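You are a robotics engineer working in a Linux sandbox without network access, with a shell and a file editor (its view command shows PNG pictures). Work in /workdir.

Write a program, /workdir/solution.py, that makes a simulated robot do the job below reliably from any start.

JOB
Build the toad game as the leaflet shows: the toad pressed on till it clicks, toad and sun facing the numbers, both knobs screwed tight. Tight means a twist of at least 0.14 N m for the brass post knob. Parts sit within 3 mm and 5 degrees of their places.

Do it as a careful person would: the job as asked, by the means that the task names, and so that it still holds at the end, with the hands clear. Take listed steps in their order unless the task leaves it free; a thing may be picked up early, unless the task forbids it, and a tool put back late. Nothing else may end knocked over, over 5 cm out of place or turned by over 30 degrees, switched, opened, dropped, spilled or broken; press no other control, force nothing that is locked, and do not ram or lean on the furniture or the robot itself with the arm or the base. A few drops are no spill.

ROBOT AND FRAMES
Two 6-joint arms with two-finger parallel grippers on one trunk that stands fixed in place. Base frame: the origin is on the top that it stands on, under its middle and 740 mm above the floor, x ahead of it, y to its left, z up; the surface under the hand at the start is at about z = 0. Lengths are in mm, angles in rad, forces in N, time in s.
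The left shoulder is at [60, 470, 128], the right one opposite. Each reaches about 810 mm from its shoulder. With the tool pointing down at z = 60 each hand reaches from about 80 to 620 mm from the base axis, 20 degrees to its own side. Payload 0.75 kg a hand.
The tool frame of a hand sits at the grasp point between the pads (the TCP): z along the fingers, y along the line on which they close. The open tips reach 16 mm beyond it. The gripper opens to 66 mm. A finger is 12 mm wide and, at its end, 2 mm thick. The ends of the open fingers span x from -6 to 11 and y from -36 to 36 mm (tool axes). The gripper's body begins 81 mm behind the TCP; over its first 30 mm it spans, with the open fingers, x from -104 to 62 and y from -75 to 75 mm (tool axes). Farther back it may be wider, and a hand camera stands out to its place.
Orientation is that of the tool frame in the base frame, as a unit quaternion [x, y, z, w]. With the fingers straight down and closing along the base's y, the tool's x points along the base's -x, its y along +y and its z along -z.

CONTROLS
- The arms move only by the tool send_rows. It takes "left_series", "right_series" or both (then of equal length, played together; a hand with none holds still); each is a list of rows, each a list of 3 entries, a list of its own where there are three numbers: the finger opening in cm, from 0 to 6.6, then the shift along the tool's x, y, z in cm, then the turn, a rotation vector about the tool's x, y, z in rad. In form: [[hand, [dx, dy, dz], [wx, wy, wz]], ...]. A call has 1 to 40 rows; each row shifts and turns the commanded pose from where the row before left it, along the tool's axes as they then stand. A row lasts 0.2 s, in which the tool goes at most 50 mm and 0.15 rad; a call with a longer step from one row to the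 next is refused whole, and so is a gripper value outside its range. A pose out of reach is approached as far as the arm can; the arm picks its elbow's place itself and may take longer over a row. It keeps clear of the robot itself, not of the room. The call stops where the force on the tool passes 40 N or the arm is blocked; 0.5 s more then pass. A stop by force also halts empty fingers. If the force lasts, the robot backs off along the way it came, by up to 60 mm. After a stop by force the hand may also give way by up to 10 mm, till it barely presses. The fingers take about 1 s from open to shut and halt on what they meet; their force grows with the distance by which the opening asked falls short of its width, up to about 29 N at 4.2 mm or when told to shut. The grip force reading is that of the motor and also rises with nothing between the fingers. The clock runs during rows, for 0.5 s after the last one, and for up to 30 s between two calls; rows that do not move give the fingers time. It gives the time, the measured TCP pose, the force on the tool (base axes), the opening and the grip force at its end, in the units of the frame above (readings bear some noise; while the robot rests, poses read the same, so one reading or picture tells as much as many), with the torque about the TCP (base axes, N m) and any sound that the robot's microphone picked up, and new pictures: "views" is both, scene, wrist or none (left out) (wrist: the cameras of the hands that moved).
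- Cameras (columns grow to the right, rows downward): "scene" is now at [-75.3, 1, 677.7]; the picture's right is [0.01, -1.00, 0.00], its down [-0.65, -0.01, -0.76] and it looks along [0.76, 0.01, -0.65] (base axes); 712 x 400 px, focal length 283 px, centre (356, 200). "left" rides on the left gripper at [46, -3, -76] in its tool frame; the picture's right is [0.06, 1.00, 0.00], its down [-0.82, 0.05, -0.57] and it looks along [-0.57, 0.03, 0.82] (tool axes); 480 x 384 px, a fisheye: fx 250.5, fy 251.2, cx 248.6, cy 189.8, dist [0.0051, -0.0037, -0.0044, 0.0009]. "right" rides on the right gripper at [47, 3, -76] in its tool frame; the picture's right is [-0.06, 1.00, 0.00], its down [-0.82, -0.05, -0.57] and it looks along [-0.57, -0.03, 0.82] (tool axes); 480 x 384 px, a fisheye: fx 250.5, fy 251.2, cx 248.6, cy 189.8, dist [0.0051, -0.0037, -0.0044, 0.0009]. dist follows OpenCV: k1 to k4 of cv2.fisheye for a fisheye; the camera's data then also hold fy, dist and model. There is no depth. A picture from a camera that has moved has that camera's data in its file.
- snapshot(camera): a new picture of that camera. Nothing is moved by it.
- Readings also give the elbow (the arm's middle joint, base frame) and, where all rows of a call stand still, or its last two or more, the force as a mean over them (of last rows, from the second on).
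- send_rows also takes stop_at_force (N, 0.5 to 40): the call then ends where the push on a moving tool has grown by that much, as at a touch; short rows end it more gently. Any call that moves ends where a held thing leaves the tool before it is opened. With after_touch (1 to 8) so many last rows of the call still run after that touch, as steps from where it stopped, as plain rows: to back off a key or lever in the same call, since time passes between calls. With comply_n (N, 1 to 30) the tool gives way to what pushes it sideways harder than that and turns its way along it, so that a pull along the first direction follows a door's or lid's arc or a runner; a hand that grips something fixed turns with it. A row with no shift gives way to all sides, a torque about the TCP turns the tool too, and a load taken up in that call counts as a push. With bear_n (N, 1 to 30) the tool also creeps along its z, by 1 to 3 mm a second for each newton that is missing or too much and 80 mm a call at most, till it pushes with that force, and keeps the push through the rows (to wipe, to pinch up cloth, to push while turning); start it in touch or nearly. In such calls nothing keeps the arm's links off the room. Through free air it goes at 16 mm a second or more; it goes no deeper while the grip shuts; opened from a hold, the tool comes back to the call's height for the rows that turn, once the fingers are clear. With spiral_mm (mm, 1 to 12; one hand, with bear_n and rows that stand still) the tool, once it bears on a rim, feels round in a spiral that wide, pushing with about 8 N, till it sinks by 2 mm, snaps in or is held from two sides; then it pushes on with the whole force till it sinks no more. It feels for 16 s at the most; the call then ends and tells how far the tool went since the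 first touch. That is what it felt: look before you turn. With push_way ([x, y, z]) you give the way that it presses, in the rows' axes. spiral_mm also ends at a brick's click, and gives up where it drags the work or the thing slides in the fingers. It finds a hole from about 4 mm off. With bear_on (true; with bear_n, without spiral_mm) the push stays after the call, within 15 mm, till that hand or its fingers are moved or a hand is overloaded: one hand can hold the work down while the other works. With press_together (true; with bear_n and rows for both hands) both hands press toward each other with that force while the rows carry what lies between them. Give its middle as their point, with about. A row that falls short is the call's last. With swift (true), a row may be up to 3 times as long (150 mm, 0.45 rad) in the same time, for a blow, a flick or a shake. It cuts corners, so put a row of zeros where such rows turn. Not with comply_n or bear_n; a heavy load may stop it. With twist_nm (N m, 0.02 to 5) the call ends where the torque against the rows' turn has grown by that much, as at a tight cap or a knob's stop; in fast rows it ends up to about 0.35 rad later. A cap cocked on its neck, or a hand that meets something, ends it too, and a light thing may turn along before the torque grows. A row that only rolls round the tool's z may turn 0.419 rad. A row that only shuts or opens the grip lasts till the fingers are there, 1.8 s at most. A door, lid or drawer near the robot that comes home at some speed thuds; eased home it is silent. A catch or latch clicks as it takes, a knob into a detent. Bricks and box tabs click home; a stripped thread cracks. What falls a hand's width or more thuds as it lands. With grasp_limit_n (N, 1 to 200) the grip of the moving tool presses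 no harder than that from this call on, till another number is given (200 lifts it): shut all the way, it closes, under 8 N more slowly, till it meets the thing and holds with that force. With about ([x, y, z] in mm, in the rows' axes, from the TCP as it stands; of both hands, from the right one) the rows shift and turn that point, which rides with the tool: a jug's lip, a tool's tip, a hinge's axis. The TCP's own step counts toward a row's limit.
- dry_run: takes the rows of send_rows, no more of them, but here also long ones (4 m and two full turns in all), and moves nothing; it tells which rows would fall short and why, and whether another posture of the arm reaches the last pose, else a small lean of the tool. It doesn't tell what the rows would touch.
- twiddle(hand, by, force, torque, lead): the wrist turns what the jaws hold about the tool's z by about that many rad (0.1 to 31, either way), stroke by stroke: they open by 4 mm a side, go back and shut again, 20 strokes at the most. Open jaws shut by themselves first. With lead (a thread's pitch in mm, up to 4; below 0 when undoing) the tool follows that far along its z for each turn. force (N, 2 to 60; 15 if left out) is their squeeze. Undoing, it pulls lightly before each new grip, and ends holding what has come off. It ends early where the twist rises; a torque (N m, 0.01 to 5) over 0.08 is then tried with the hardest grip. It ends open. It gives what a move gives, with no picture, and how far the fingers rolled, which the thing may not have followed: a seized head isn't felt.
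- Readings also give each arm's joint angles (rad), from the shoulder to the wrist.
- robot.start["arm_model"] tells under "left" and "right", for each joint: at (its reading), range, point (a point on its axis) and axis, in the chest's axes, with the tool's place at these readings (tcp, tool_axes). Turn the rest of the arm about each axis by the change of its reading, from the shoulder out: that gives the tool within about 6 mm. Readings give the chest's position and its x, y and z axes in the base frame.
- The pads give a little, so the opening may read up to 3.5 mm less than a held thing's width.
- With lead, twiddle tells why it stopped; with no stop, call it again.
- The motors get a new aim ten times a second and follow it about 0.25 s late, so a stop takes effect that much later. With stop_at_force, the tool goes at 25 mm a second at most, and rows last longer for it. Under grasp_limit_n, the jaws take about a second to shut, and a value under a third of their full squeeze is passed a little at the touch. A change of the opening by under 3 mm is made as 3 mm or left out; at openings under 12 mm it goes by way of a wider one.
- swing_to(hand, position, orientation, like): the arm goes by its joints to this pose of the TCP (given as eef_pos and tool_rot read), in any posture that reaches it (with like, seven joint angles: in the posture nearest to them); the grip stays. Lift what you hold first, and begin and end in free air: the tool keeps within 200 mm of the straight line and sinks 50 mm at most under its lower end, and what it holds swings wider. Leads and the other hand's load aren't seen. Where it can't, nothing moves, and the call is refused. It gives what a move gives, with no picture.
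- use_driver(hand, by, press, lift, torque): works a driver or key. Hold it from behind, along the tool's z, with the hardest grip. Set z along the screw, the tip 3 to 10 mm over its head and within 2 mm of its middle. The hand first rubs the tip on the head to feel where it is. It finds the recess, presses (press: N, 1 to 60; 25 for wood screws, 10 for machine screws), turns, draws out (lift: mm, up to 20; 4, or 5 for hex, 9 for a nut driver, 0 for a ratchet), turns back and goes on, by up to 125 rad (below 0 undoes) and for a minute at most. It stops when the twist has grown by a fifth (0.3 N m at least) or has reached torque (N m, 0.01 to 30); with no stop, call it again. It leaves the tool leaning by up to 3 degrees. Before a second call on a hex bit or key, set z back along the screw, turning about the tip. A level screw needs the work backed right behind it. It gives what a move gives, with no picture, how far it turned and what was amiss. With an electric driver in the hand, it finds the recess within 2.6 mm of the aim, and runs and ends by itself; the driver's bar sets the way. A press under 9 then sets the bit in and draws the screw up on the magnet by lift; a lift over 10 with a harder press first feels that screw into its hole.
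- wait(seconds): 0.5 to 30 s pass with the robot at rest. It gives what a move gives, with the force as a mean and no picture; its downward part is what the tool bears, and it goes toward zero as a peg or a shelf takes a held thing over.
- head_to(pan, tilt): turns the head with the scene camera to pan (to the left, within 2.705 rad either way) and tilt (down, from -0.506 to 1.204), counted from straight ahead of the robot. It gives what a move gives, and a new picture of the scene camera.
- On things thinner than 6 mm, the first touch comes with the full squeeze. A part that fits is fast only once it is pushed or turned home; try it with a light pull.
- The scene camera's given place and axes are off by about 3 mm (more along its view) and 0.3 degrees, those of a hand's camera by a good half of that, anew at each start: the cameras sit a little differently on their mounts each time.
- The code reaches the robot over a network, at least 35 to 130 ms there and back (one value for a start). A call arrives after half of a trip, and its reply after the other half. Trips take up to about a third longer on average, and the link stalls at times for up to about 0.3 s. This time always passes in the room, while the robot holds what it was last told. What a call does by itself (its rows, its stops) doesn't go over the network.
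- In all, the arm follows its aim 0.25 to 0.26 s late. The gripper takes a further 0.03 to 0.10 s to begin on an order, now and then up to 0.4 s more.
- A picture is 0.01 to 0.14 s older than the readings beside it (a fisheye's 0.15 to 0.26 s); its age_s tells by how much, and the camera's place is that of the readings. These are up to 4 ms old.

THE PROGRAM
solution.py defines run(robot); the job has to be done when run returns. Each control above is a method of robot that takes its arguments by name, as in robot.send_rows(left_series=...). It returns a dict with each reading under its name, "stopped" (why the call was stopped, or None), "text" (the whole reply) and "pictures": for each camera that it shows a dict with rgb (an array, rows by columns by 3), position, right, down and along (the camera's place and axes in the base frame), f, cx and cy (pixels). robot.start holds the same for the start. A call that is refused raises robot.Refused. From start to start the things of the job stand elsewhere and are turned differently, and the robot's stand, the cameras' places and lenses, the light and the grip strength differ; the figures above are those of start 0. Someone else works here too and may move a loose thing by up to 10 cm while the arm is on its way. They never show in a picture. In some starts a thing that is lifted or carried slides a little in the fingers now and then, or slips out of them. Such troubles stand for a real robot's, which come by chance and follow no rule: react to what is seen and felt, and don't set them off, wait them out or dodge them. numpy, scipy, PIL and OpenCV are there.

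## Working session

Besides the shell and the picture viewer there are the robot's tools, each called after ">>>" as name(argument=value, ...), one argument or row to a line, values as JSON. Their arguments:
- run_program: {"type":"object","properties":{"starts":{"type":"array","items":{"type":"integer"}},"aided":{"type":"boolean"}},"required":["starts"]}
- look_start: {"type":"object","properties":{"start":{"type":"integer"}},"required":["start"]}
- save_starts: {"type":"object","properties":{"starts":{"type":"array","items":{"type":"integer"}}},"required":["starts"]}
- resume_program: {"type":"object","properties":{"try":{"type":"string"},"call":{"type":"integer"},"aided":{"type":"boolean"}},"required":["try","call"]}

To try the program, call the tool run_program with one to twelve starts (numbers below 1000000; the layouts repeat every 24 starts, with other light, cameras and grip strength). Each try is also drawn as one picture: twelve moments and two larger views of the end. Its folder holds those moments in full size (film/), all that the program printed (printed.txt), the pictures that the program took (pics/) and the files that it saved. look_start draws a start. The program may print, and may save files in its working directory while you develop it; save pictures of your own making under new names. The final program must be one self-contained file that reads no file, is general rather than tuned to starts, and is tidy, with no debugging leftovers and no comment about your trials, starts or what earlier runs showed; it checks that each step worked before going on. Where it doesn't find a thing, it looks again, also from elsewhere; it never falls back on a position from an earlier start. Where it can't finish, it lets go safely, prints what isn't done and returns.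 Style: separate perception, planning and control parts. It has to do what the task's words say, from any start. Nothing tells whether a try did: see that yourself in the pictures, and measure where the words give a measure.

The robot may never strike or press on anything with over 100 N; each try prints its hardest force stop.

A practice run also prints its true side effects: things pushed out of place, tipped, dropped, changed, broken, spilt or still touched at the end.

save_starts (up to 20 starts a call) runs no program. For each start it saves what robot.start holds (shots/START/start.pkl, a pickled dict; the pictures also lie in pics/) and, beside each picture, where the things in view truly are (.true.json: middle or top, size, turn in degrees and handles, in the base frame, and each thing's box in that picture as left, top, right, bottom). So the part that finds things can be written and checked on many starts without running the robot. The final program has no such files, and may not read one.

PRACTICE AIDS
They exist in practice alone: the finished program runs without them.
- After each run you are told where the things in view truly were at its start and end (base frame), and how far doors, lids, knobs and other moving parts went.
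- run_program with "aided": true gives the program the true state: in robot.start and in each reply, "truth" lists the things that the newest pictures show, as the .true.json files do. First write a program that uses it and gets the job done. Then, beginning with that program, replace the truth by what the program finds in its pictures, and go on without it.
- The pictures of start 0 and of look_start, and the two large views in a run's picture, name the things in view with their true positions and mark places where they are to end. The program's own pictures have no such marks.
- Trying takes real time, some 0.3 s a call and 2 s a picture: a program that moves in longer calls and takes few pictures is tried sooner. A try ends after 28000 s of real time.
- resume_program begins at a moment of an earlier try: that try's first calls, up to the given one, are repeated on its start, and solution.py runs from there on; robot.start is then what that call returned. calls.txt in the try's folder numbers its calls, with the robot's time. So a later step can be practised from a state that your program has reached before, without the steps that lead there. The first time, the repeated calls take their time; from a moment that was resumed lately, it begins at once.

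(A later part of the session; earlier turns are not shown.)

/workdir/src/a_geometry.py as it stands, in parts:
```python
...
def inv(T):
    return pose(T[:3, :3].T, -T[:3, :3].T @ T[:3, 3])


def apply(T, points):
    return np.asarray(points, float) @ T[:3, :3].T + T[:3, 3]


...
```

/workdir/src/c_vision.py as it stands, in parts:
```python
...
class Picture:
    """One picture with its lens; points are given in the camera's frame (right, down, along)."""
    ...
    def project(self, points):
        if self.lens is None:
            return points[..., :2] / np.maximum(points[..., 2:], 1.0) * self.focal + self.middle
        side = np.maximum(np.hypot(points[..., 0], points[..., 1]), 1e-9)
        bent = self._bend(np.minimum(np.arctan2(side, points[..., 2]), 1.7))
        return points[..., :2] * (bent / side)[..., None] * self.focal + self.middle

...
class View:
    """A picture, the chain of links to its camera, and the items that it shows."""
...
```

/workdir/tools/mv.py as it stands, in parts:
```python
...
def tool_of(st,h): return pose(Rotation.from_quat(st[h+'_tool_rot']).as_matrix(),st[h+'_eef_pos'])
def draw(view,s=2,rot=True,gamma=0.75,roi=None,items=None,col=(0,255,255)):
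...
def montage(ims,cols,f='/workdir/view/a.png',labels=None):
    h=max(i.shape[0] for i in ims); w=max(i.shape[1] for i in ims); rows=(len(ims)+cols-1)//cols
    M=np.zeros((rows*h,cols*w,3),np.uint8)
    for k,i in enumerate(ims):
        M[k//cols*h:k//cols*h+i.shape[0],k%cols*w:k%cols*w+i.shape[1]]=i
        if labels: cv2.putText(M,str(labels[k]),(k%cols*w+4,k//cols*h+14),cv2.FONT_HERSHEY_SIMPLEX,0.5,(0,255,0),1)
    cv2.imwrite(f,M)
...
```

View /workdir/start0/pics/000_scene.png

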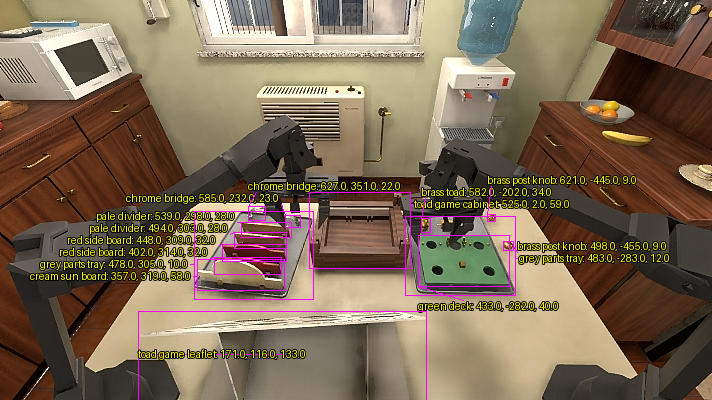

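```bash
cd /workdir; cat view/cabp.json; echo; cat view/deckp.json; echo; cat tools/m4.py tools/m5.py tools/tab.py; python tools/tab.py 0 24; cat shots/0/pics/*scene*.true.json | head -c 2500
```

```text
{"X": 134, "Y": 110.11909949621665, "xi": 110.39819094718742, "yi": 86.38466641568289, "xl": 100.16965099206081, "yl": 77.94954050170561, "yf": 77.91941108459996, "yfr": 86.4011237947837, "zf": 8.66631570142936, "zw": 63.53642566697769, "zl": 55.809016070576575, "zb": 103.82247597253516, "zp": 103.7672354577116, "zlow": 28.043943771427585, "zrail": 56.681295070425335, "gx0": 118.66261064925642, "gx1": 125.62133844279263, "gy0": 95.84123208016229, "gy1": 102.72012676094079, "gxd": 117.03998695906488, "gyd": 94.19693170259325, "gydf": 94.22879546216474, "r0": 26.014787179872197, "r1": 30.65410645467154, "r2": 39.73434498740118, "r3": 44.05829355613601, "ryb": 68.53317358994221, "ryf": 68.22512858933895, "zrb": 47.87076257556951, "zrf": 27.848638796133642, "sx": 124.66973419115368, "sy": 100.94823231221649, "sr": 2.5971512611974896, "zs": 115.36921451236213}
{"X": 109, "Y": 84.87330846280496, "T": 7.789108792223232, "bx": 69.9378957956542, "by": 44.99569774758476, "br": 15.68241048028395, "fx": 69.98313170855785, "fy": -44.96824272737346, "fr": 15.711101057542615, "cr": 17.60454304538625, "py": 30.01375357696331, "pw": 6.895628220520057, "ph": 18.151784188089547, "p1": 44.04750126742769, "p2": 95.93639260124192, "pr": 2.793782113456826, "pz": 15.604816624833312, "kx0": 21.5784464379372, "kx1": 25.345466470745258, "kw": 8.832577863078766, "ks": 3.167798523996373, "kz": 23.14695454477811, "kt": 33.56728531519699, "kc": 5.8402639744272316, "kcz": 28.450425291632257}
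exec(open('/workdir/tools/mv.py').read())
L=pickle.load(open('runs/006_start22/log.pkl','rb'))[:7]
masks={h:cv2.dilate(m,np.ones((9,9),np.uint8)) for h,m in pickle.load(open('view/masks22.pkl','rb')).items()}
C=Link(flat(470,-345,90*DEG,23))
P=dict(X=109,Y=85,T=8,bx=70,by=45,br=15,fx=70,fy=-38,fr=15,cr=17,py=32,pw=7,ph=18,p1=45,p2=95,pr=2.5,pz=17,kx0=24,kx1=28,kw=10,ks=4,kz=22,kt=34,kc=6.5,kcz=29)
def deck(p,parts=True):
    globals().update(p)
    S=[box((-X,X),(-Y,Y),(0,T),'green')]
    if parts:
      S.append(box((-pw,pw),(py-pw,py+pw),(T,ph),'brass'))
      for s in (1,-1):
        for x in (p1,p2): S.append(lathe([(pr,T),(pr,pz)],'brass',shift(s*x,fy,0)))
        S.append(box((s*kx0,s*kx1),(fy-kw,fy+kw),(T,kz),'brass'))
        for t in (1,-1): S.append(Solid([(s*x,fy+t*y,z) for x in (kx0,kx1) for y,z in [(ks,kz),(kw,kz),(kw,kt),(kc,kt),(ks,kcz)]],'brass'))
    return Shape(S,1.5,holes=[(bx,by,br,0,T),(-bx,by,br,0,T),(fx,fy,fr,0,T),(-fx,fy,fr,0,T),(0,fy,cr,0,T)])
def rectify(v,Tobj,xs,ys,z,s=4):
    gx,gy=np.meshgrid(np.arange(xs[0],xs[1],1/s),np.arange(ys[1],ys[0],-1/s))
    u=v.pixels(apply(Tobj,np.stack([gx,gy,gx*0+z],-1))).astype(np.float32)
    im=cv2.remap(v.picture.rgb[:,:,::-1].copy(),u,None,cv2.INTER_CUBIC)
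    for x in range(int(np.ceil(xs[0]/10))*10,xs[1],10):
        for y in range(int(np.ceil(ys[0]/10))*10,ys[1],10): cv2.circle(im,(int((x-xs[0])*s),int((ys[1]-y)*s)),2 if x%50==0 and y%50==0 else 1,(0,0,255) if x%50==0 or y%50==0 else (255,255,255),-1)
    return im
if __name__=='__main__':
    sh=Shape([box((-109,109),(-85,85),(0,8),'green')])
    V=[View(Picture(l['pic']),[Link(Picture(l['pic']).reported,10,2)],[Item(sh,[C])],masks['right']) for l in L]
    for v in V[:2]: print(rot_search(v,v.chain[0],3),rotvec(v.T@inv(v.picture.reported))/DEG)
    montage([rectify(v,C.T,(-115,115),(-90,90),8) for v in V[:2]],2)
exec(open('/workdir/tools/m4.py').read().split("if __name__")[0])
P.update(bx=70,by=46,br=15.5,fy=-44,fr=15.5,cr=17.5,py=32,p1=44.5,p2=96,kx0=22,kx1=26,pw=7.5)
sh=deck(P)
V=[View(Picture(l['pic']),[Link(Picture(l['pic']).reported,10,2)],[Item(sh,[C])],masks['right']) for l in L]
for v in V: v.items[0].tag=1; print(rot_search(v,v.chain[0],3),rotvec(v.T@inv(v.picture.reported))/DEG,v.T[:3,3]-v.picture.reported[:3,3])
L7=pickle.load(open('runs/006_start22/log.pkl','rb'))[7:9]
C2=Link(flat(415,-410,46*DEG,20),30,20)
free=[k for k in P if k!='X']
bundle(V,deck,P,free,[2.5,2.5,2,1.5,1.5,1.2,1,1,0.8,0.8,0.7,0.7,0.7])
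json.dump(P,open('view/deckp.json','w')); pickle.dump([v.T for v in V],open('view/deckposes.pkl','wb'))
def around(v,p,w=80,s=6):
    u=v.pixels(apply(C.T,[p]))[0]; return draw(v,s,roi=(u[0]-w/2,u[1]-w/2,w,w))
montage([around(V[2],(-24,-44,20)),around(V[2],(24,-44,20)),around(V[3],(24,-44,20)),around(V[3],(0,32,15)),around(V[4],(-24,-44,20)),around(V[4],(0,32,20)),around(V[1],(0,32,20)),around(V[3],(85,-44,10))],4)
import json,pickle,sys
for s in range(int(sys.argv[1]),int(sys.argv[2])):
    th={}
    for c in ['scene','left','right']:
        for t in json.load(open(f'shots/{s}/pics/000_{c}.true.json'))['things']:
            th[(t['name'],tuple(t['centre']))]=t
    st=pickle.load(open(f'shots/{s}/start.pkl','rb'))
    print('==',s,st['left_eef_pos'],st['right_eef_pos'],st['head pan, tilt'],st['pictures']['scene']['position'],st['pictures']['scene']['f'],st['pictures']['left']['f'],st['arm_model']['left']['point'][1],st['chest position'])
    out=[]
    for k in sorted(th):
        t=th[k]
        out.append('%s%s y%d%s'%(t['name'].split()[-1][:5] if 'board' not in t['name'] else t['name'][:3],[int(x) for x in t['centre']],t['yaw'],(' T%d'%t['tilt'] if t['tilt'] else '')))
    print('; '.join(out).replace(', ',','))
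== 0 [331.0, 122.6, 272.3] [318.3, -151.6, 236.9] [0.012, 0.705] [-75.3   1.  677.7] 283.4 250.5 [60.0, 470.0, 0.0] [-0.1, 0.0, 128.1]
knob[498,-455,9] y142; knob[621,-445,9] y-131; toad[582,-202,34] y89; bridg[585,232,23] y83; bridg[627,351,22] y-53 T6; cre[357,319,58] y83; deck[433,-282,40] y89; tray[478,305,10] y83; tray[483,-283,12] y89; divid[494,303,28] y83; divid[539,298,28] y83; red[402,314,32] y83; red[448,309,32] y83; cabin[525,2,59] y90; leafl[171,116,133] y94; wheel[578,-283,16] y89
== 1 [354.9, 681.9, 227.3] [338.3, -244.9, 237.8] [0.14, 0.642] [-73.8  12.1 683.1] 262.3 250.5 [60.0, 470.0, 0.0] [-0.0, 0.0, 128.0]
knob[511,-503,9] y-95; knob[590,-445,14] y90; toad[619,-263,34] y90; bridg[635,195,23] y90; bridg[688,287,18] y79; cre[398,255,58] y90; deck[470,-345,40] y90; tray[520,-345,12] y90; divid[536,255,28] y90; divid[582,255,28] y90; red[444,255,32] y90; red[490,255,32] y90; cabin[514,-56,59] y-85; leafl[194,-53,133] y83; wheel[641,-325,16] y19
== 2 [341.1, 700.8, 257.6] [308.9, -734.2, 230.2] [0.11, 0.656] [-74.    9.5 681.9] 252.0 250.5 [60.0, 470.0, 0.0] [-0.0, 0.1, 127.9]
knob[612,-354,14] y178; knob[652,-502,9] y-54; toad[621,-259,34] y90; bridg[634,328,23] y-157; bridg[635,195,23] y90; cre[398,255,58] y90; deck[472,-341,40] y90; divid[536,255,28] y90; divid[582,255,28] y90; red[444,255,32] y90; red[490,255,32] y90; cabin[575,-43,59] y-158; wheel[531,-499,11] y0
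== 3 [337.4, 703.9, 227.4] [316.8, -155.5, 236.9] [-0.126, 0.829] [-81.3  -9.9 667.6] 240.2 250.5 [60.0, 470.0, 0.0] [-0.1, -0.2, 128.0]
knob[590,-445,14] y90; knob[633,-337,14] y-85; toad[619,-263,34] y90; bridg[633,338,23] y96; bridg[637,201,23] y92; cre[398,253,58] y92; deck[470,-345,40] y90; tray[520,-345,12] y90; divid[536,258,28] y92; divid[582,259,28] y92; red[444,254,32] y92; red[490,256,32] y92; cabin[524,-44,59] y80; leafl[202,-52,133] y91; wheel[636,-505,11] y-24
== 4 [322.8, 141.2, 236.3] [318.8, -150.1, 237.3] [-0.026, 0.614] [-72.   -2.3 685.5] 259.6 250.5 [60.0, 470.0, 0.0] [-0.1, 0.1, 128.2]
knob[539,-396,9] y-7; knob[590,-345,14] y90; toad[619,-163,34] y90; bridg[635,295,23] y90; bridg[716,344,7] y75 T94; cre[398,355,58] y90; deck[470,-245,40] y90; tray[520,-245,12] y90; tray[520,355,10] y90; divid[536,355,28] y90; divid[582,355,28] y90; red[444,355,32] y90; red[490,355,32] y90; cabin[577,58,59] y-85; leafl[195,38,133] y79; wheel[616,-283,16] y-71
== 5 [325.1, 135.9, 235.5] [280.3, -68.0, 271.7] [-0.005, 0.829] [-8.080e+01 -5.000e-01  6.675e+02] 268.1 250.5 [60.0, 470.0, 0.0] [-0.0, 0.2, 127.9]
knob[498,-403,9] y123; knob[638,-403,9] y88; toad[596,-162,34] y90; bridg[635,295,23] y90; bridg[678,381,22] y144 T6; cre[398,355,58] y90; deck[447,-244,40] y90; tray[497,-244,12] y90; tray[520,355,10] y90; divid[536,355,28] y90; divid[582,355,28] y90; red[444,355,32] y90; red[490,355,32] y90; cabin[453,65,59] y93; leafl[211,11,133] y92; wheel[582,-292,16] y-94
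== 6 [299.7, 742.5, 228.6] [331.8, -119.2, 236.7] [0.265, 0.721] [-78.8  22.  676.5] 291.3 250.5 [60.0, 470.0, 0.0] [-0.0, 0.0, 127.9]
knob[584,-337,14] y88; knob[594,-401,9] y84; toad[618,-156,34] y88; bridg[635,295,23] y90; bridg[676,433,22] y-132 T6; cre[398,355,58] y90; deck[467,-234,40] y88; tray[517,-235,12] y88; divid[536,355,28] y90; divid[582,355,28] y90; red[444,355,32] y90; red[490,355,32] y90; cabin[470,69,59] y12; leafl[191,23,133] y88; wheel[615,-269,16] y-78
== 7 [331.2, 120.2, 236.0] [321.9, -721.5, 228.9] [0.171, 0.874] [-84.2  13.1 664. ] 247.5 250.5 [60.0, 470.0, 0.0] [0.0, -0.0, 128.2]
knob[516,-442,9] y95; knob[576,-381,14] y90; toad[604,-199,34] y90; bridg[635,245,23] y90; bridg[681,400,18] y-90; cre[398,305,58] y90; deck[456,-281,40] y90; tray[520,305,10] y90; divid[536,305,28] y90; divid[582,305,28] y90; red[444,305,32] y90; red[490,305,32] y90; cabin[555,-2,59] y160; leafl[201,-95,133] y94; wheel[632,-341,16] y-59
== 8 [345.8, 693.8, 227.8] [305.2, -177.0, 237.2] [-0.068, 0.897] [-84.5  -5.2 662.3] 305.8 250.5 [60.0, 470.0, 0.0] [0.1, 0.0, 128.0]
knob[497,-503,9] y-28; toad[569,-263,34] y90; bridg[585,195,23] y90; bridg[628,336,22] y-37 T6; cre[348,255,58] y90; deck[420,-345,40] y90; tray[470,-345,12] y90; divid[486,255,28] y90; divid[532,255,28] y90; red[394,255,32] y90; red[440,255,32] y90; cabin[452,-42,59] y-159; leafl[163,-29,133] y90; wheel[585,-323,16] y151
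== 9 [298.6, 744.6, 263.4] [350.2, -690.2, 266.6] [0.016, 0.92] [-85.6   1.1 660.5] 299.2 250.5 [60.0, 470.0, 0.0] [0.1, 0.1, 128.0]
knob[465,-403,9] y-165; knob[637,-400,9] y-13; toad[647,-158,34] y87; bridg[637,304,23] y86; bridg[643,450,23] y-124; cre[405,382,58] y86; deck[494,-232,40] y87; divid[543,371,28] y86; divid[589,367,28] y86; red[451,378,32] y86; red[497,375,32] y86; cabin[480,73,59] y-178; wheel[639,-240,16] y87
== 10 [327.7, 130.6, 257.5] [331.0, -122.5, 236.2] [0.222, 0.979] [-90.9  15.5 656.2] 304.2 250.5 [60.0, 470.0, 0.0] [-0.1, -0.1, 128.0]
knob[560,-404,9] y16; knob[613,-404,9] y81; toad[598,-154,34] y88; bridg[641,259,23] y84; bridg[678,342,22] y-24 T6; cre[412,345,58] y84; deck[446,-231,40] y88; tray[496,-233,12] y88; tray[534,332,10] y84; divid[550,330,28] y84; divid[595,325,28] y84; red[458,340,32] y84; red[504,335,32] y84; cabin[471,37,59] y177; leafl[200,82,133] y95; wheel[594,-278,16] y-179
== 11 [334.8, 110.6, 235.1] [328.1, -128.6, 234.9] [0.188, 0.672] [-75.5  16.1 680.5] 243.0 250.5 [60.0, 470.0, 0.0] [0.0, -0.0, 128.2]
knob[505,-447,9] y88; knob[589,-309,14] y-49; toad[579,-201,34] y89; bridg[585,245,23] y90; bridg[635,278,18] y105; cre[348,305,58] y90; deck[429,-280,40] y89; tray[470,305,10] y90; tray[479,-281,12] y89; divid[486,305,28] y90; divid[532,305,28] y90; red[394,305,32] y90; red[440,305,32] y90; cabin[434,6,59] y91; leafl[174,124,133] y92; wheel[596,-449,11] y43
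== 12 [331.8, 711.3, 226.5] [320.8, -148.5, 236.1] [-0.051, 0.801] [-79.5  -4.  669.7] 313.0 250.5 [60.0, 470.0, 0.0] [0.1, -0.1, 128.2]
knob[525,-452,9] y26; toad[569,-213,34] y90; bridg[614,241,23] y86; bridg[622,361,23] y86; cre[381,316,58] y86; deck[420,-295,40] y90; tray[470,-295,12] y90; divid[519,307,28] y86; divid[565,304,28] y86; red[427,313,32] y86; red[473,310,32] y86; cabin[463,-3,59] y85; leafl[185,119,133] y86; wheel[579,-264,16] y-2
== 13 [349.7, 688.9, 227.8] [316.9, -155.0, 237.0] [-0.049, 0.934] [-86.4  -3.6 659.5] 246.3 250.5 [60.0, 470.0, 0.0] [-0.0, 0.0, 128.1]
knob[611,-503,9] y105; knob[655,-408,14] y90; toad[638,-261,34] y90; bridg[635,195,23] y90; bridg[683,314,22] y1 T6; cre[398,255,58] y90; deck[490,-344,40] y90; tray[540,-344,12] y90; divid[536,255,28] y90; divid[582,255,28] y90; red[444,255,32] y90; red[490,255,32] y90; cabin[473,-73,59] y175; leafl[196,-2,133] y93; wheel[655,-344,16] y-114
== 14 [345.2, 70.4, 235.4] [287.3, -205.5, 275.1] [0.038, 0.754] [-77.4   3.2 673.6] 266.3 250.5 [60.0, 470.0, 0.0] [0.1, -0.1, 127.8]
knob[468,-504,9] y12; toad[569,-263,34] y90; bridg[591,192,23] y86; bridg[599,286,23] y-39; cre[358,267,58] y86; deck[420,-345,40] y90; tray[470,-345,12] y90; tray[480,259,10] y86; divid[496,258,28] y86; divid[542,255,28] y86; red[404,264,32] y86; red[450,261,32] y86; cabin[524,-57,59] y-171; leafl[181,-12,133] y91; wheel[554,-368,16] y7
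== 15 [307.1, 174.9, 280.3] [337.2, -103.2, 235.8] [0.035, 0.878] [-83.3   2.7 663.7] 283.1 250.5 [60.0, 470.0, 0.0] [0.2, 0.0, 127.9]
knob[590,-345,14] y90; knob[608,-293,14] y55; toad[619,-163,34] y90; bridg[643,296,23] y91; bridg[691,374,22] y177 T6; cre[404,351,58] y91; deck[470,-245,40] y90; tray[520,-245,12] y90; tray[526,354,10] y91; divid[542,354,28] y91; divid[588,355,28] y91; red[450,352,32] y91; red[496,353,32] y91; cabin[483,47,59] y16; leafl[200,-38,133] y92; wheel[540,-397,11] y18
== 16 [302.2, 740.8, 228.9] [336.6, -105.8, 265.0] [0.134, 0.789] [-79.6  10.8 670.8] 266.9 250.5 [60.0, 470.0, 0.0] [0.2, 0.2, 128.1]
knob[460,-401,9] y-141; knob[591,-400,9] y-40; toad[621,-159,34] y87; bridg[613,297,23] y72; bridg[634,372,23] y140; cre[405,426,58] y72; deck[468,-233,40] y87; tray[518,-236,12] y87; divid[536,384,28] y72; divid[580,370,28] y72; red[449,412,32] y72; red[493,398,32] y72; cabin[531,70,59] y-1; leafl[198,65,133] y89; wheel[600,-215,16] y-23
== 17 [340.0, 93.8, 235.7] [325.3, -135.4, 236.8] [0.12, 0.674] [-74.6  10.3 680.5] 267.0 250.5 [60.0, 470.0, 0.0] [0.1, 0.0, 128.0]
knob[567,-422,14] y-90; knob[616,-427,14] y82; toad[620,-279,34] y82; bridg[645,186,23] y89; bridg[672,302,22] y44 T6; cre[408,248,58] y89; deck[461,-341,40] y82; tray[511,-347,12] y82; tray[530,247,10] y89; divid[546,247,28] y89; divid[592,247,28] y89; red[454,248,32] y89; red[500,248,32] y89; cabin[566,-36,59] y174; leafl[182,-37,133] y87; wheel[605,-360,16] y82
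== 18 [307.6, 735.7, 228.0] [333.2, -115.1, 235.5] [0.117, 0.892] [-84.6   8.8 662.7] 283.7 250.5 [60.0, 470.0, 0.0] [0.0, -0.1, 127.9]
knob[585,-367,14] y100; knob[643,-365,14] y-85; toad[583,-183,34] y100; bridg[646,421,23] y91; bridg[648,301,23] y91; cre[410,357,58] y91; deck[450,-288,40] y100; tray[499,-280,12] y100; divid[548,359,28] y91; divid[594,360,28] y91; red[456,358,32] y91; red[502,358,32] y91; cabin[554,50,59] y84; leafl[196,96,133] y95; wheel[587,-299,16] y-171
== 19 [345.4, 696.3, 267.8] [319.9, -148.4, 271.6] [-0.03, 0.759] [-77.5  -2.4 673.2] 277.7 250.5 [60.0, 470.0, 0.0] [0.1, -0.1, 128.1]
knob[609,-408,14] y88; knob[676,-505,9] y-40; toad[598,-261,34] y88; bridg[635,195,23] y90; bridg[635,315,23] y90; cre[398,255,58] y90; deck[447,-337,40] y88; tray[497,-339,12] y88; divid[536,255,28] y90; divid[582,255,28] y90; red[444,255,32] y90; red[490,255,32] y90; cabin[541,-39,59] y-165; leafl[188,-158,133] y88
== 20 [329.9, 713.2, 227.8] [315.7, -157.5, 277.9] [0.052, 0.688] [-74.7   4.4 679.3] 287.0 250.5 [60.0, 470.0, 0.0] [-0.1, -0.1, 128.0]
knob[455,-453,9] y107; knob[584,-390,14] y158; toad[569,-213,34] y90; bridg[627,374,23] y-142; bridg[628,224,23] y89; cre[392,289,58] y89; deck[420,-295,40] y90; tray[470,-295,12] y90; divid[530,286,28] y89; divid[576,285,28] y89; red[438,288,32] y89; red[484,287,32] y89; cabin[499,-9,59] y-171; leafl[187,9,133] y91; wheel[565,-295,16] y90
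== 21 [320.2, 147.5, 236.1] [312.3, -162.6, 237.1] [0.072, 0.894] [-84.4   5.5 662.5] 310.8 250.5 [60.0, 470.0, 0.0] [0.0, -0.1, 128.1]
knob[567,-313,14] y-20; knob[585,-360,14] y90; toad[569,-213,34] y90; bridg[549,220,23] y66; bridg[580,295,23] y116; cre[356,370,58] y66; deck[420,-295,40] y90; tray[467,321,10] y66; tray[470,-295,12] y90; divid[482,315,28] y66; divid[524,296,28] y66; red[398,351,32] y66; red[440,333,32] y66; cabin[500,-20,59] y171; leafl[182,-92,133] y90; wheel[463,-453,11] y3
== 22 [327.5, 132.2, 266.4] [326.9, -132.7, 236.5] [-0.091, 0.929] [-86.3  -6.6 660. ] 300.1 250.5 [60.0, 470.0, 0.0] [0.1, -0.2, 128.0]
knob[519,-500,9] y62; knob[631,-398,14] y178; toad[619,-263,34] y90; bridg[635,195,23] y90; bridg[656,340,22] y176 T6; cre[398,255,58] y90; deck[470,-345,40] y90; tray[520,-345,12] y90; tray[520,255,10] y90; divid[536,255,28] y90; divid[582,255,28] y90; red[444,255,32] y90; red[490,255,32] y90; cabin[449,-47,59] y100; leafl[200,-68,133] y89; wheel[636,-339,16] y155
== 23 [339.2, 97.7, 266.5] [302.0, -741.0, 227.0] [0.138, 0.726] [-76.9  11.5 676. ] 284.4 250.5 [60.0, 470.0, 0.0] [0.1, -0.0, 128.0]
knob[585,-430,14] y111; knob[664,-503,9] y135; toad[619,-263,34] y90; bridg[632,196,23] y87; bridg[675,333,22] y-56 T6; cre[398,269,58] y87; deck[470,-345,40] y90; tray[520,262,10] y87; divid[536,261,28] y87; divid[582,259,28] y87; red[444,266,32] y87; red[490,264,32] y87; cabin[471,-44,59] y166; leafl[197,-9,133] y91; wheel[615,-345,16] y90
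{"time_s": 0.0, "things": [{"name": "toad game cabinet", "centre": [525.0, 2.0, 59.0], "size": [268.0, 220.0, 117.0], "yaw": 90.0, "tilt": 0, "foot_top_z": [0.0, 117.0], "box": [309, 192, 410, 268]}, {"name": "cream sun board", "centre": [357.0, 319.0, 58.0], "size": [232.0, 6.0, 106.0], "yaw": 83.0, "tilt": 0, "foot_top_z": [5.0, 111.0], "box": [197, 259, 284, 290]}, {"name": "red side board", "centre": [402.0, 314.0, 32.0], "size": [186.0, 6.0, 54.0], "yaw": 83.0, "tilt": 0, "foot_top_z": [5.0, 59.0], "box": [214, 257, 281, 274]}, {"name": "red side board", "centre": [448.0, 309.0, 32.0], "size": [186.0, 6.0, 54.0], "yaw": 83.0, "tilt": 0, "foot_top_z": [5.0, 59.0], "box": [222, 244, 286, 261]}, {"name": "pale divider", "centre": [494.0, 303.0, 28.0], "size": [154.0, 6.0, 46.0], "yaw": 83.0, "tilt": 0, "foot_top_z": [5.0, 51.0], "box": [234, 232, 286, 248]}, {"name": "pale divider", "centre": [539.0, 298.0, 28.0], "size": [154.0, 6.0, 46.0], "yaw": 83.0, "tilt": 0, "foot_top_z": [5.0, 51.0], "box": [241, 222, 291, 237]}, {"name": "green deck", "centre": [433.0, -282.0, 40.0], "size": [218.0, 170.0, 34.0], "yaw": 89.0, "tilt": 0, "foot_top_z": [23.0, 57.0], "box": [418, 235, 509, 286]}, {"name": "yellow paddle wheel", "centre": [578.0, -283.0, 16.0], "size": [62.0, 22.0, 22.0], "yaw": 89.0, "tilt": 0, "foot_top_z": [5.0, 27.0]}, {"name": "chrome bridge", "centre": [585.0, 232.0, 23.0], "size": [67.0, 15.0, 37.0], "yaw": 83.0, "tilt": 0, "foot_top_z": [5.0, 42.0], "box": [285, 215, 300, 227]}, {"name": "chrome bridge", "centre": [627.0, 351.0, 22.0], "size": [67.0, 15.0, 37.0], "yaw": -53.0, "tilt": 6, "foot_top_z": [0.0, 43.0], "box": [248, 206, 265, 220]}, {"name": "brass toad", "centre": [582.0, -202.0, 34.0], "size": [46.0, 52.0, 57.0], "yaw": 89.0, "tilt": 0, "foot_top_z":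 [5.0, 62.0], "box": [421, 218, 430, 232]}, {"name": "brass post knob", "centre": [498.0, -455.0, 9.0], "size": [27.0, 27.0, 18.0], "yaw": 142.0, "tilt": 0, "foot_top_z": [0.0, 19.0], "box": [503, 241, 513, 250]}, {"name": "brass post knob", "centre": [621.0, -445.0, 9.0], "size": [27.0, 27.0, 18.0], "yaw": -131.0, "tilt": 0, "foot_top_z": [0.0, 19.0], "box": [487, 214, 495, 221]}, {"name": "toad game leaflet", "centre": [171.0, 116.0, 133.0], "size": [420.0, 193.0, 265.0], "yaw": 94.0, "tilt": 0, "foot_top_z": [0.0, 265.0], "box": [138, 311, 426, 400]}, {"name": "grey parts tray", "centre": [483.0, -283.0, 12.0], "size": [260.0, 300.0, 23.0], "yaw": 89.0, "tilt": 0, "foot_top_z": [0
```

```bash
cd /workdir; cat > tools/t1.py <<'E'
exec(open('/workdir/tools/mv.py').read())
L=pickle.load(open('runs/007_start22/log.pkl','rb'))
for i,l in enumerate(L): print(i,l['cam'],l['tag'],l['state']['left_eef_pos'],l['state']['left_grip_width'],l['state']['right_eef_pos'])
ims=[draw(View(Picture(L[i]['pic']),[]),2,gamma=0.5) for i in (12,14,16,0)]
montage(ims,2)
E
python tools/t1.py
```

```text
0 left finger [259.3, 500.4, 89.5] 66.0 [332.7, -469.3, 295.3]
1 left finger [258.9, 500.3, 88.8] 50.1 [332.4, -469.3, 295.1]
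2 left finger [258.6, 500.1, 88.5] 35.0 [332.1, -469.4, 295.0]
3 left finger [258.5, 500.0, 88.4] 20.0 [331.7, -469.4, 294.9]
4 left finger [258.6, 499.4, 87.9] 6.0 [331.5, -469.4, 294.9]
5 left finger [258.4, 499.5, 87.9] 0.0 [331.3, -469.5, 295.0]
6 right finger [331.1, 470.7, 291.6] 65.9 [259.2, -500.1, 89.3]
7 right finger [331.1, 470.6, 292.4] 65.9 [258.7, -499.9, 89.0]
8 right finger [331.1, 470.5, 292.9] 65.9 [258.4, -499.7, 88.7]
9 right finger [331.0, 470.3, 293.3] 65.9 [258.6, -499.6, 88.1]
10 right finger [330.9, 470.4, 293.7] 65.9 [258.5, -499.5, 88.1]
11 right finger [330.9, 470.4, 294.0] 65.9 [258.5, -499.4, 88.0]
12 right hand [417.6, 231.5, 223.4] 65.9 [415.6, 48.9, 325.7]
13 scene hand [417.6, 231.5, 223.4] 65.9 [415.6, 48.9, 325.7]
14 right hand [419.0, 230.8, 223.3] 65.9 [417.5, 48.6, 326.6]
15 scene hand [419.0, 230.8, 223.3] 65.9 [417.5, 48.6, 326.6]
16 right hand [419.1, 230.8, 223.4] 65.9 [417.8, 48.7, 326.8]
17 scene hand [419.1, 230.8, 223.4] 65.9 [417.8, 48.7, 326.8]
18 right  [332.2, 469.3, 295.3] 65.9 [377.2, -187.5, 168.3]
19 right  [331.8, 469.3, 295.3] 65.9 [377.4, -186.6, 92.8]
20 right  [331.7, 469.4, 295.2] 65.9 [377.1, -185.8, 90.5]
21 scene  [331.7, 469.4, 295.2] 65.9 [377.1, -185.8, 90.5]
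22 scene  [331.3, 469.5, 295.2] 65.9 [449.3, -186.1, 83.9]
23 scene  [330.9, 469.6, 295.3] 65.9 [486.8, -176.0, 86.3]
24 scene  [330.9, 469.6, 295.2] 65.9 [486.5, -176.1, 116.5]
25 right  [330.9, 469.6, 295.2] 65.9 [486.5, -176.1, 116.5]
26 scene  [331.0, 469.6, 295.1] 65.9 [467.4, -195.4, 164.8]
```

View /workdir/view/a.png

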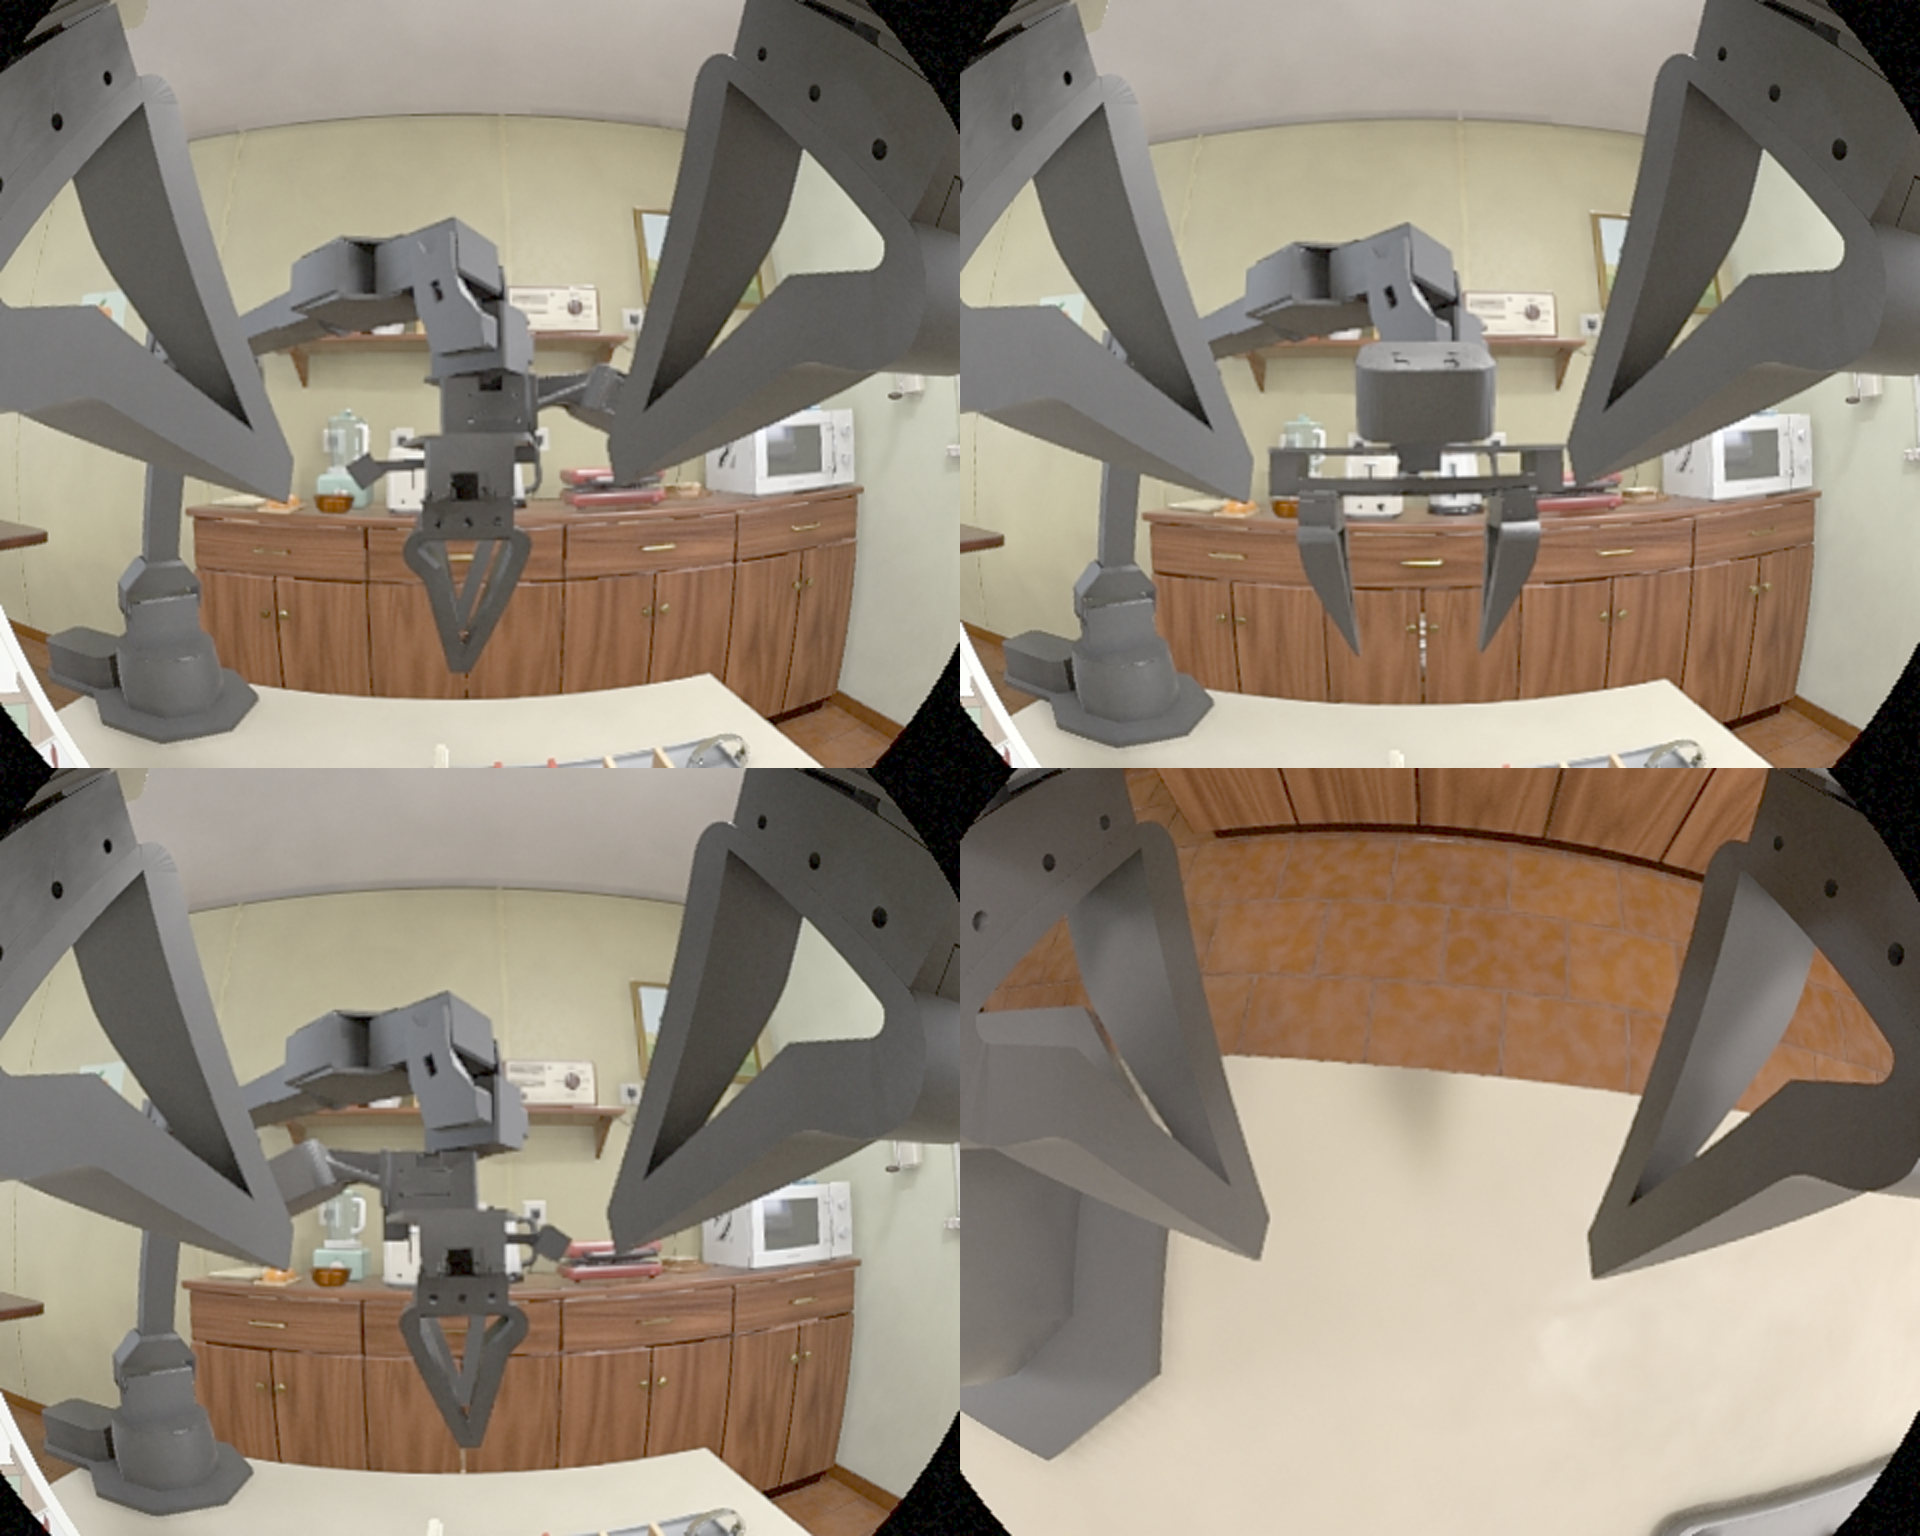

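```bash
cd /workdir; cat >> tools/mv.py <<'E'
def gridded(pic,s=2,roi=None,gamma=0.5,step=20):
    x0,y0,w,h=roi or (0,0,pic.width,pic.height)
    im=(255*(pic.rgb[y0:y0+h,x0:x0+w,::-1]/255.)**gamma).astype(np.uint8); im=cv2.resize(im,None,fx=s,fy=s,interpolation=cv2.INTER_CUBIC)
    for x in range(-(-x0//step)*step,x0+w,step):
        cv2.putText(im,str(x),(int((x-x0+.5)*s)-10,10),0,0.33,(0,255,255),1)
        for y in range(-(-y0//step)*step,y0+h,step): cv2.circle(im,(int((x-x0+.5)*s),int((y-y0+.5)*s)),1,(0,0,255),-1)
    for y in range(-(-y0//step)*step,y0+h,step): cv2.putText(im,str(y),(0,int((y-y0+.5)*s)+4),0,0.33,(0,255,255),1)
    return im
E
cat > tools/t1.py <<'E'
exec(open('/workdir/tools/mv.py').read())
L=pickle.load(open('runs/007_start22/log.pkl','rb'))
montage([gridded(Picture(L[i]['pic']),2,(0,90,480,294)) for i in (0,2,3,4)],2)
E
python tools/t1.py
```

```text
(no output)
```

View /workdir/view/a.png

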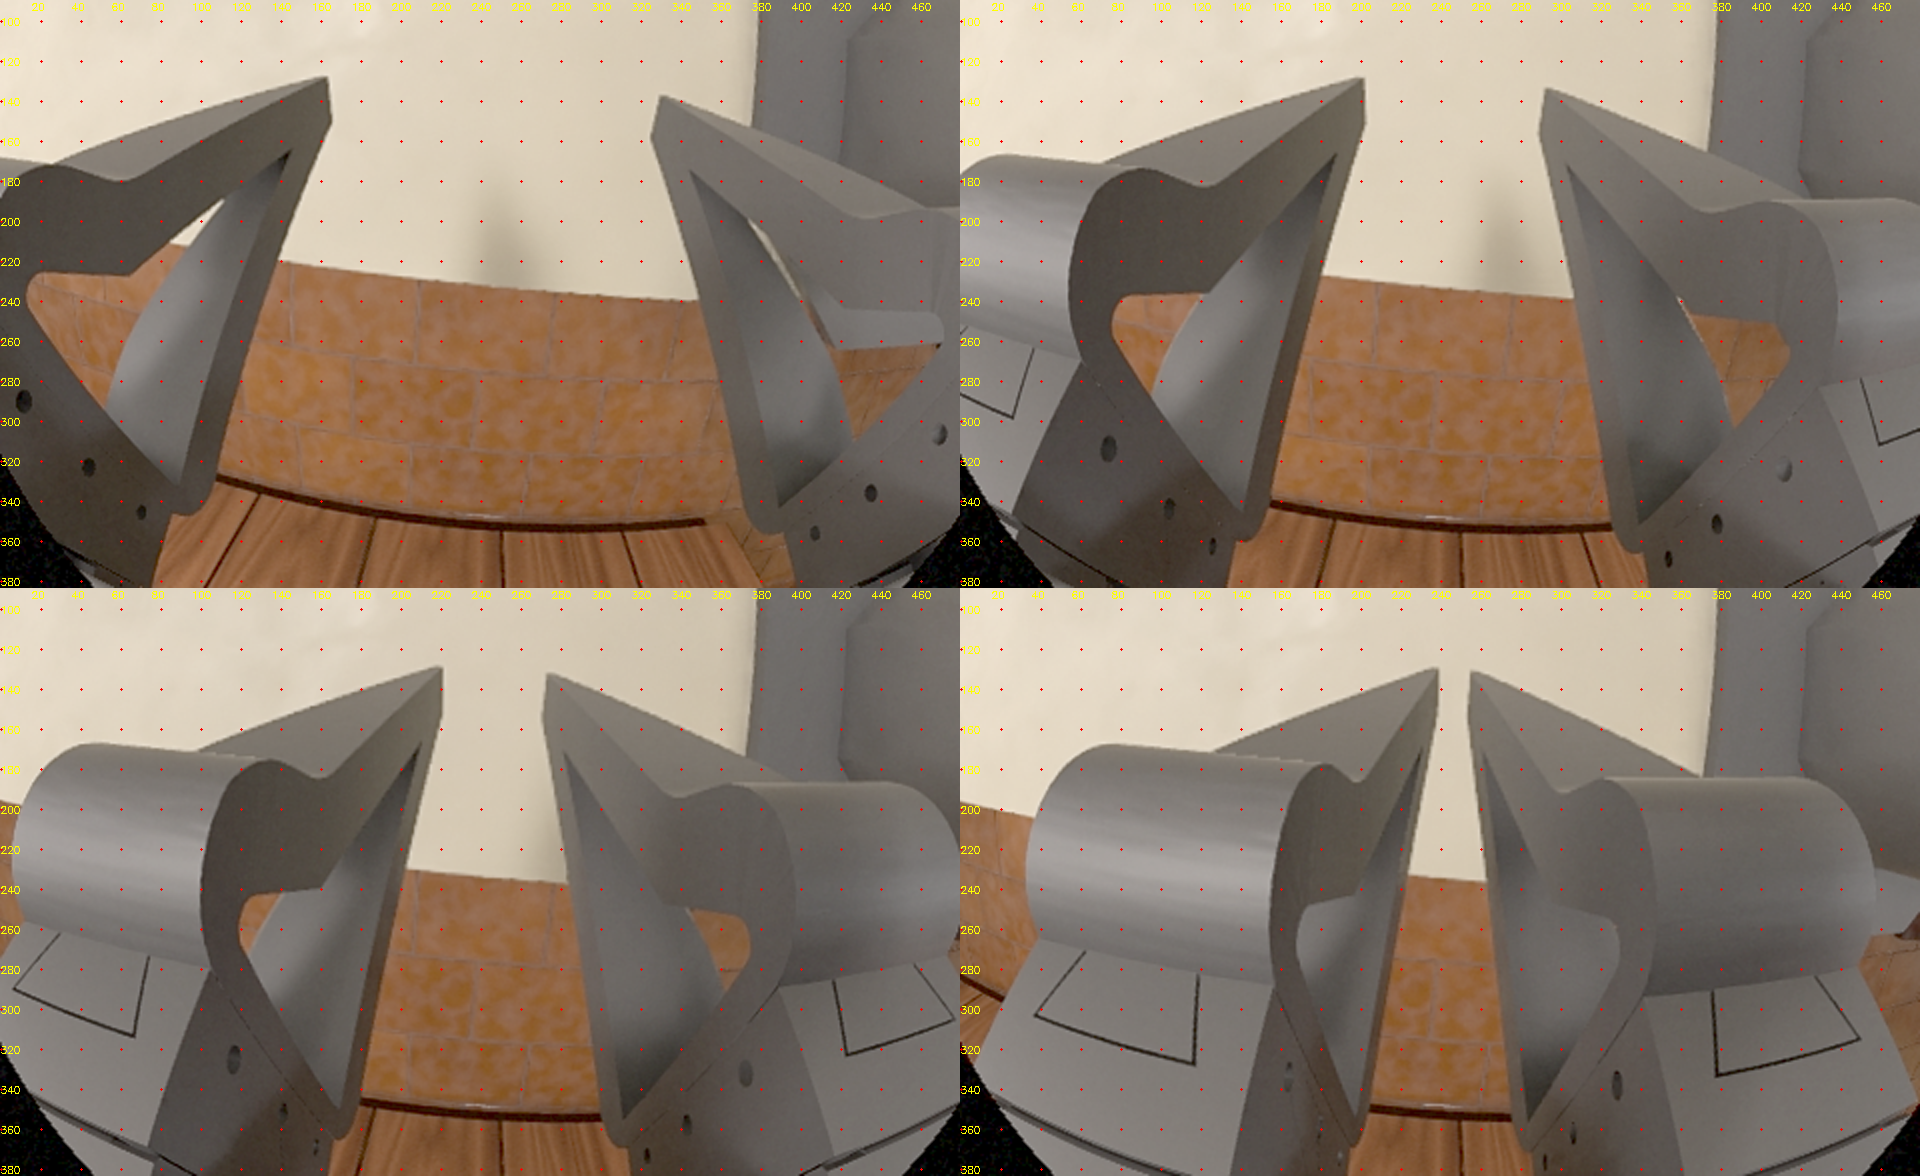

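```bash
cd /workdir; cat > tools/t1.py <<'E'
exec(open('/workdir/tools/mv.py').read())
from scipy.optimize import least_squares
L=pickle.load(open('runs/007_start22/log.pkl','rb'))
P=[Picture(L[i]['pic']) for i in (0,2,3,4)]; W=[66,35,20,6]
M=inv(tool_of(L[0]['state'],'left'))@P[0].reported; print(M)
O=[(0,0),(960,0),(0,588),(960,588)]
pts={-1:dict(tipn=[(326,76),(1364,77),(442,667),(1439,668)],tipf=[(332,122),(1366,124),(442,714),(1438,716)],apex=[(291,150),(1337,153),(419,743),None],cutfar=[(180,485),(1243,513),(337,1108),None],
 h1=[(24,401),(1109,448),(234,1059),(1288,1078)],h2=[(89,467),(1169,508),(284,1111),None],h3=[(141,512),(1213,546),(316,1148),None],conc=[(130,181),(1210,187),(322,779),(1360,782)],kink=[(130,275),(1210,292),(322,887),(1358,894)],
 neck=[None,(1083,360),(212,972),(1275,987)],neckout=[None,None,(0,920),(1037,940)],sq=[None,(1014,417),(135,1037),(1195,1065)]),
 1:dict(tipn=[(661,96),(1546,88),(547,674),(1471,671)],tipf=[(650,138),(1539,133),(542,720),(1468,717)],apex=[(690,170),(1566,162),(564,750),None],cutfar=[(780,507),(1638,525),(624,1120),None],
 h1=[(939,434),(1784,468),(746,1074),(1617,1085)],h2=[(871,493),(1717,524),(687,1126),(1573,1133)],h3=[(815,533),(1668,560),(647,1156),None],conc=[(865,219),(1705,212),(672,797),(1560,793)],neck=[None,(1815,388),(779,989),(1644,996)],neckout=[None,None,(950,945),(1858,962)],sq=[None,(1879,444),(847,1055),(1717,1077)])}
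for s,d in pts.items():
  for k,v in d.items():
    f=lambda p:np.concatenate([P[i].project(apply(inv(M),p+[0,s*W[i]/2,0]))-((np.array(u)-O[i])/2-.25+[0,90]) for i,u in enumerate(v) if u])
    r=least_squares(f,[0,0,-20.]); print(s,k,r.x,np.abs(r.fun).max().round(1))
E
python tools/t1.py
```

```text
[[  0.06  -0.82  -0.57  46.65]
 [  1.     0.05   0.03  -2.64]
 [  0.    -0.57   0.82 -75.36]
 [  0.     0.     0.     1.  ]]
-1 tipn [11.4  -0.93 13.76] 0.3
-1 tipf [ 1.17 -0.77 13.98] 0.3
-1 apex [ 4.23 -3.08 -3.07] 0.5
-1 cutfar [-16.27  -8.53 -56.33] 0.9
-1 h1 [ 14.5   -8.77 -63.46] 0.4
-1 h2 [  2.6   -8.59 -63.33] 0.8
-1 h3 [ -9.25  -8.41 -63.54] 0.2
-1 conc [ 21.28  -6.87 -39.19] 0.8
-1 kink [ 13.19  -6.62 -44.99] 0.5
-1 neck [ 21.46  -8.7  -60.5 ] 1.0
-1 neckout [ 29.36 -18.94 -65.48] 1.5
-1 sq [ 21.52 -12.08 -66.34] 0.6
1 tipn [11.15 -0.88 13.8 ] 0.3
1 tipf [ 0.72 -0.66 15.  ] 0.5
1 apex [ 4.7   1.08 -3.38] 0.8
1 cutfar [-14.73   6.6  -57.08] 0.6
1 h1 [ 14.56   7.14 -63.51] 0.4
1 h2 [  2.68   7.06 -63.56] 0.4
1 h3 [ -9.34   7.05 -63.55] 0.5
1 conc [ 22.71   4.39 -41.32] 1.0
1 neck [ 21.     7.51 -60.2 ] 0.9
1 neckout [ 24.07  23.44 -61.38] 1.3
1 sq [ 21.7   10.41 -66.46] 0.5
```

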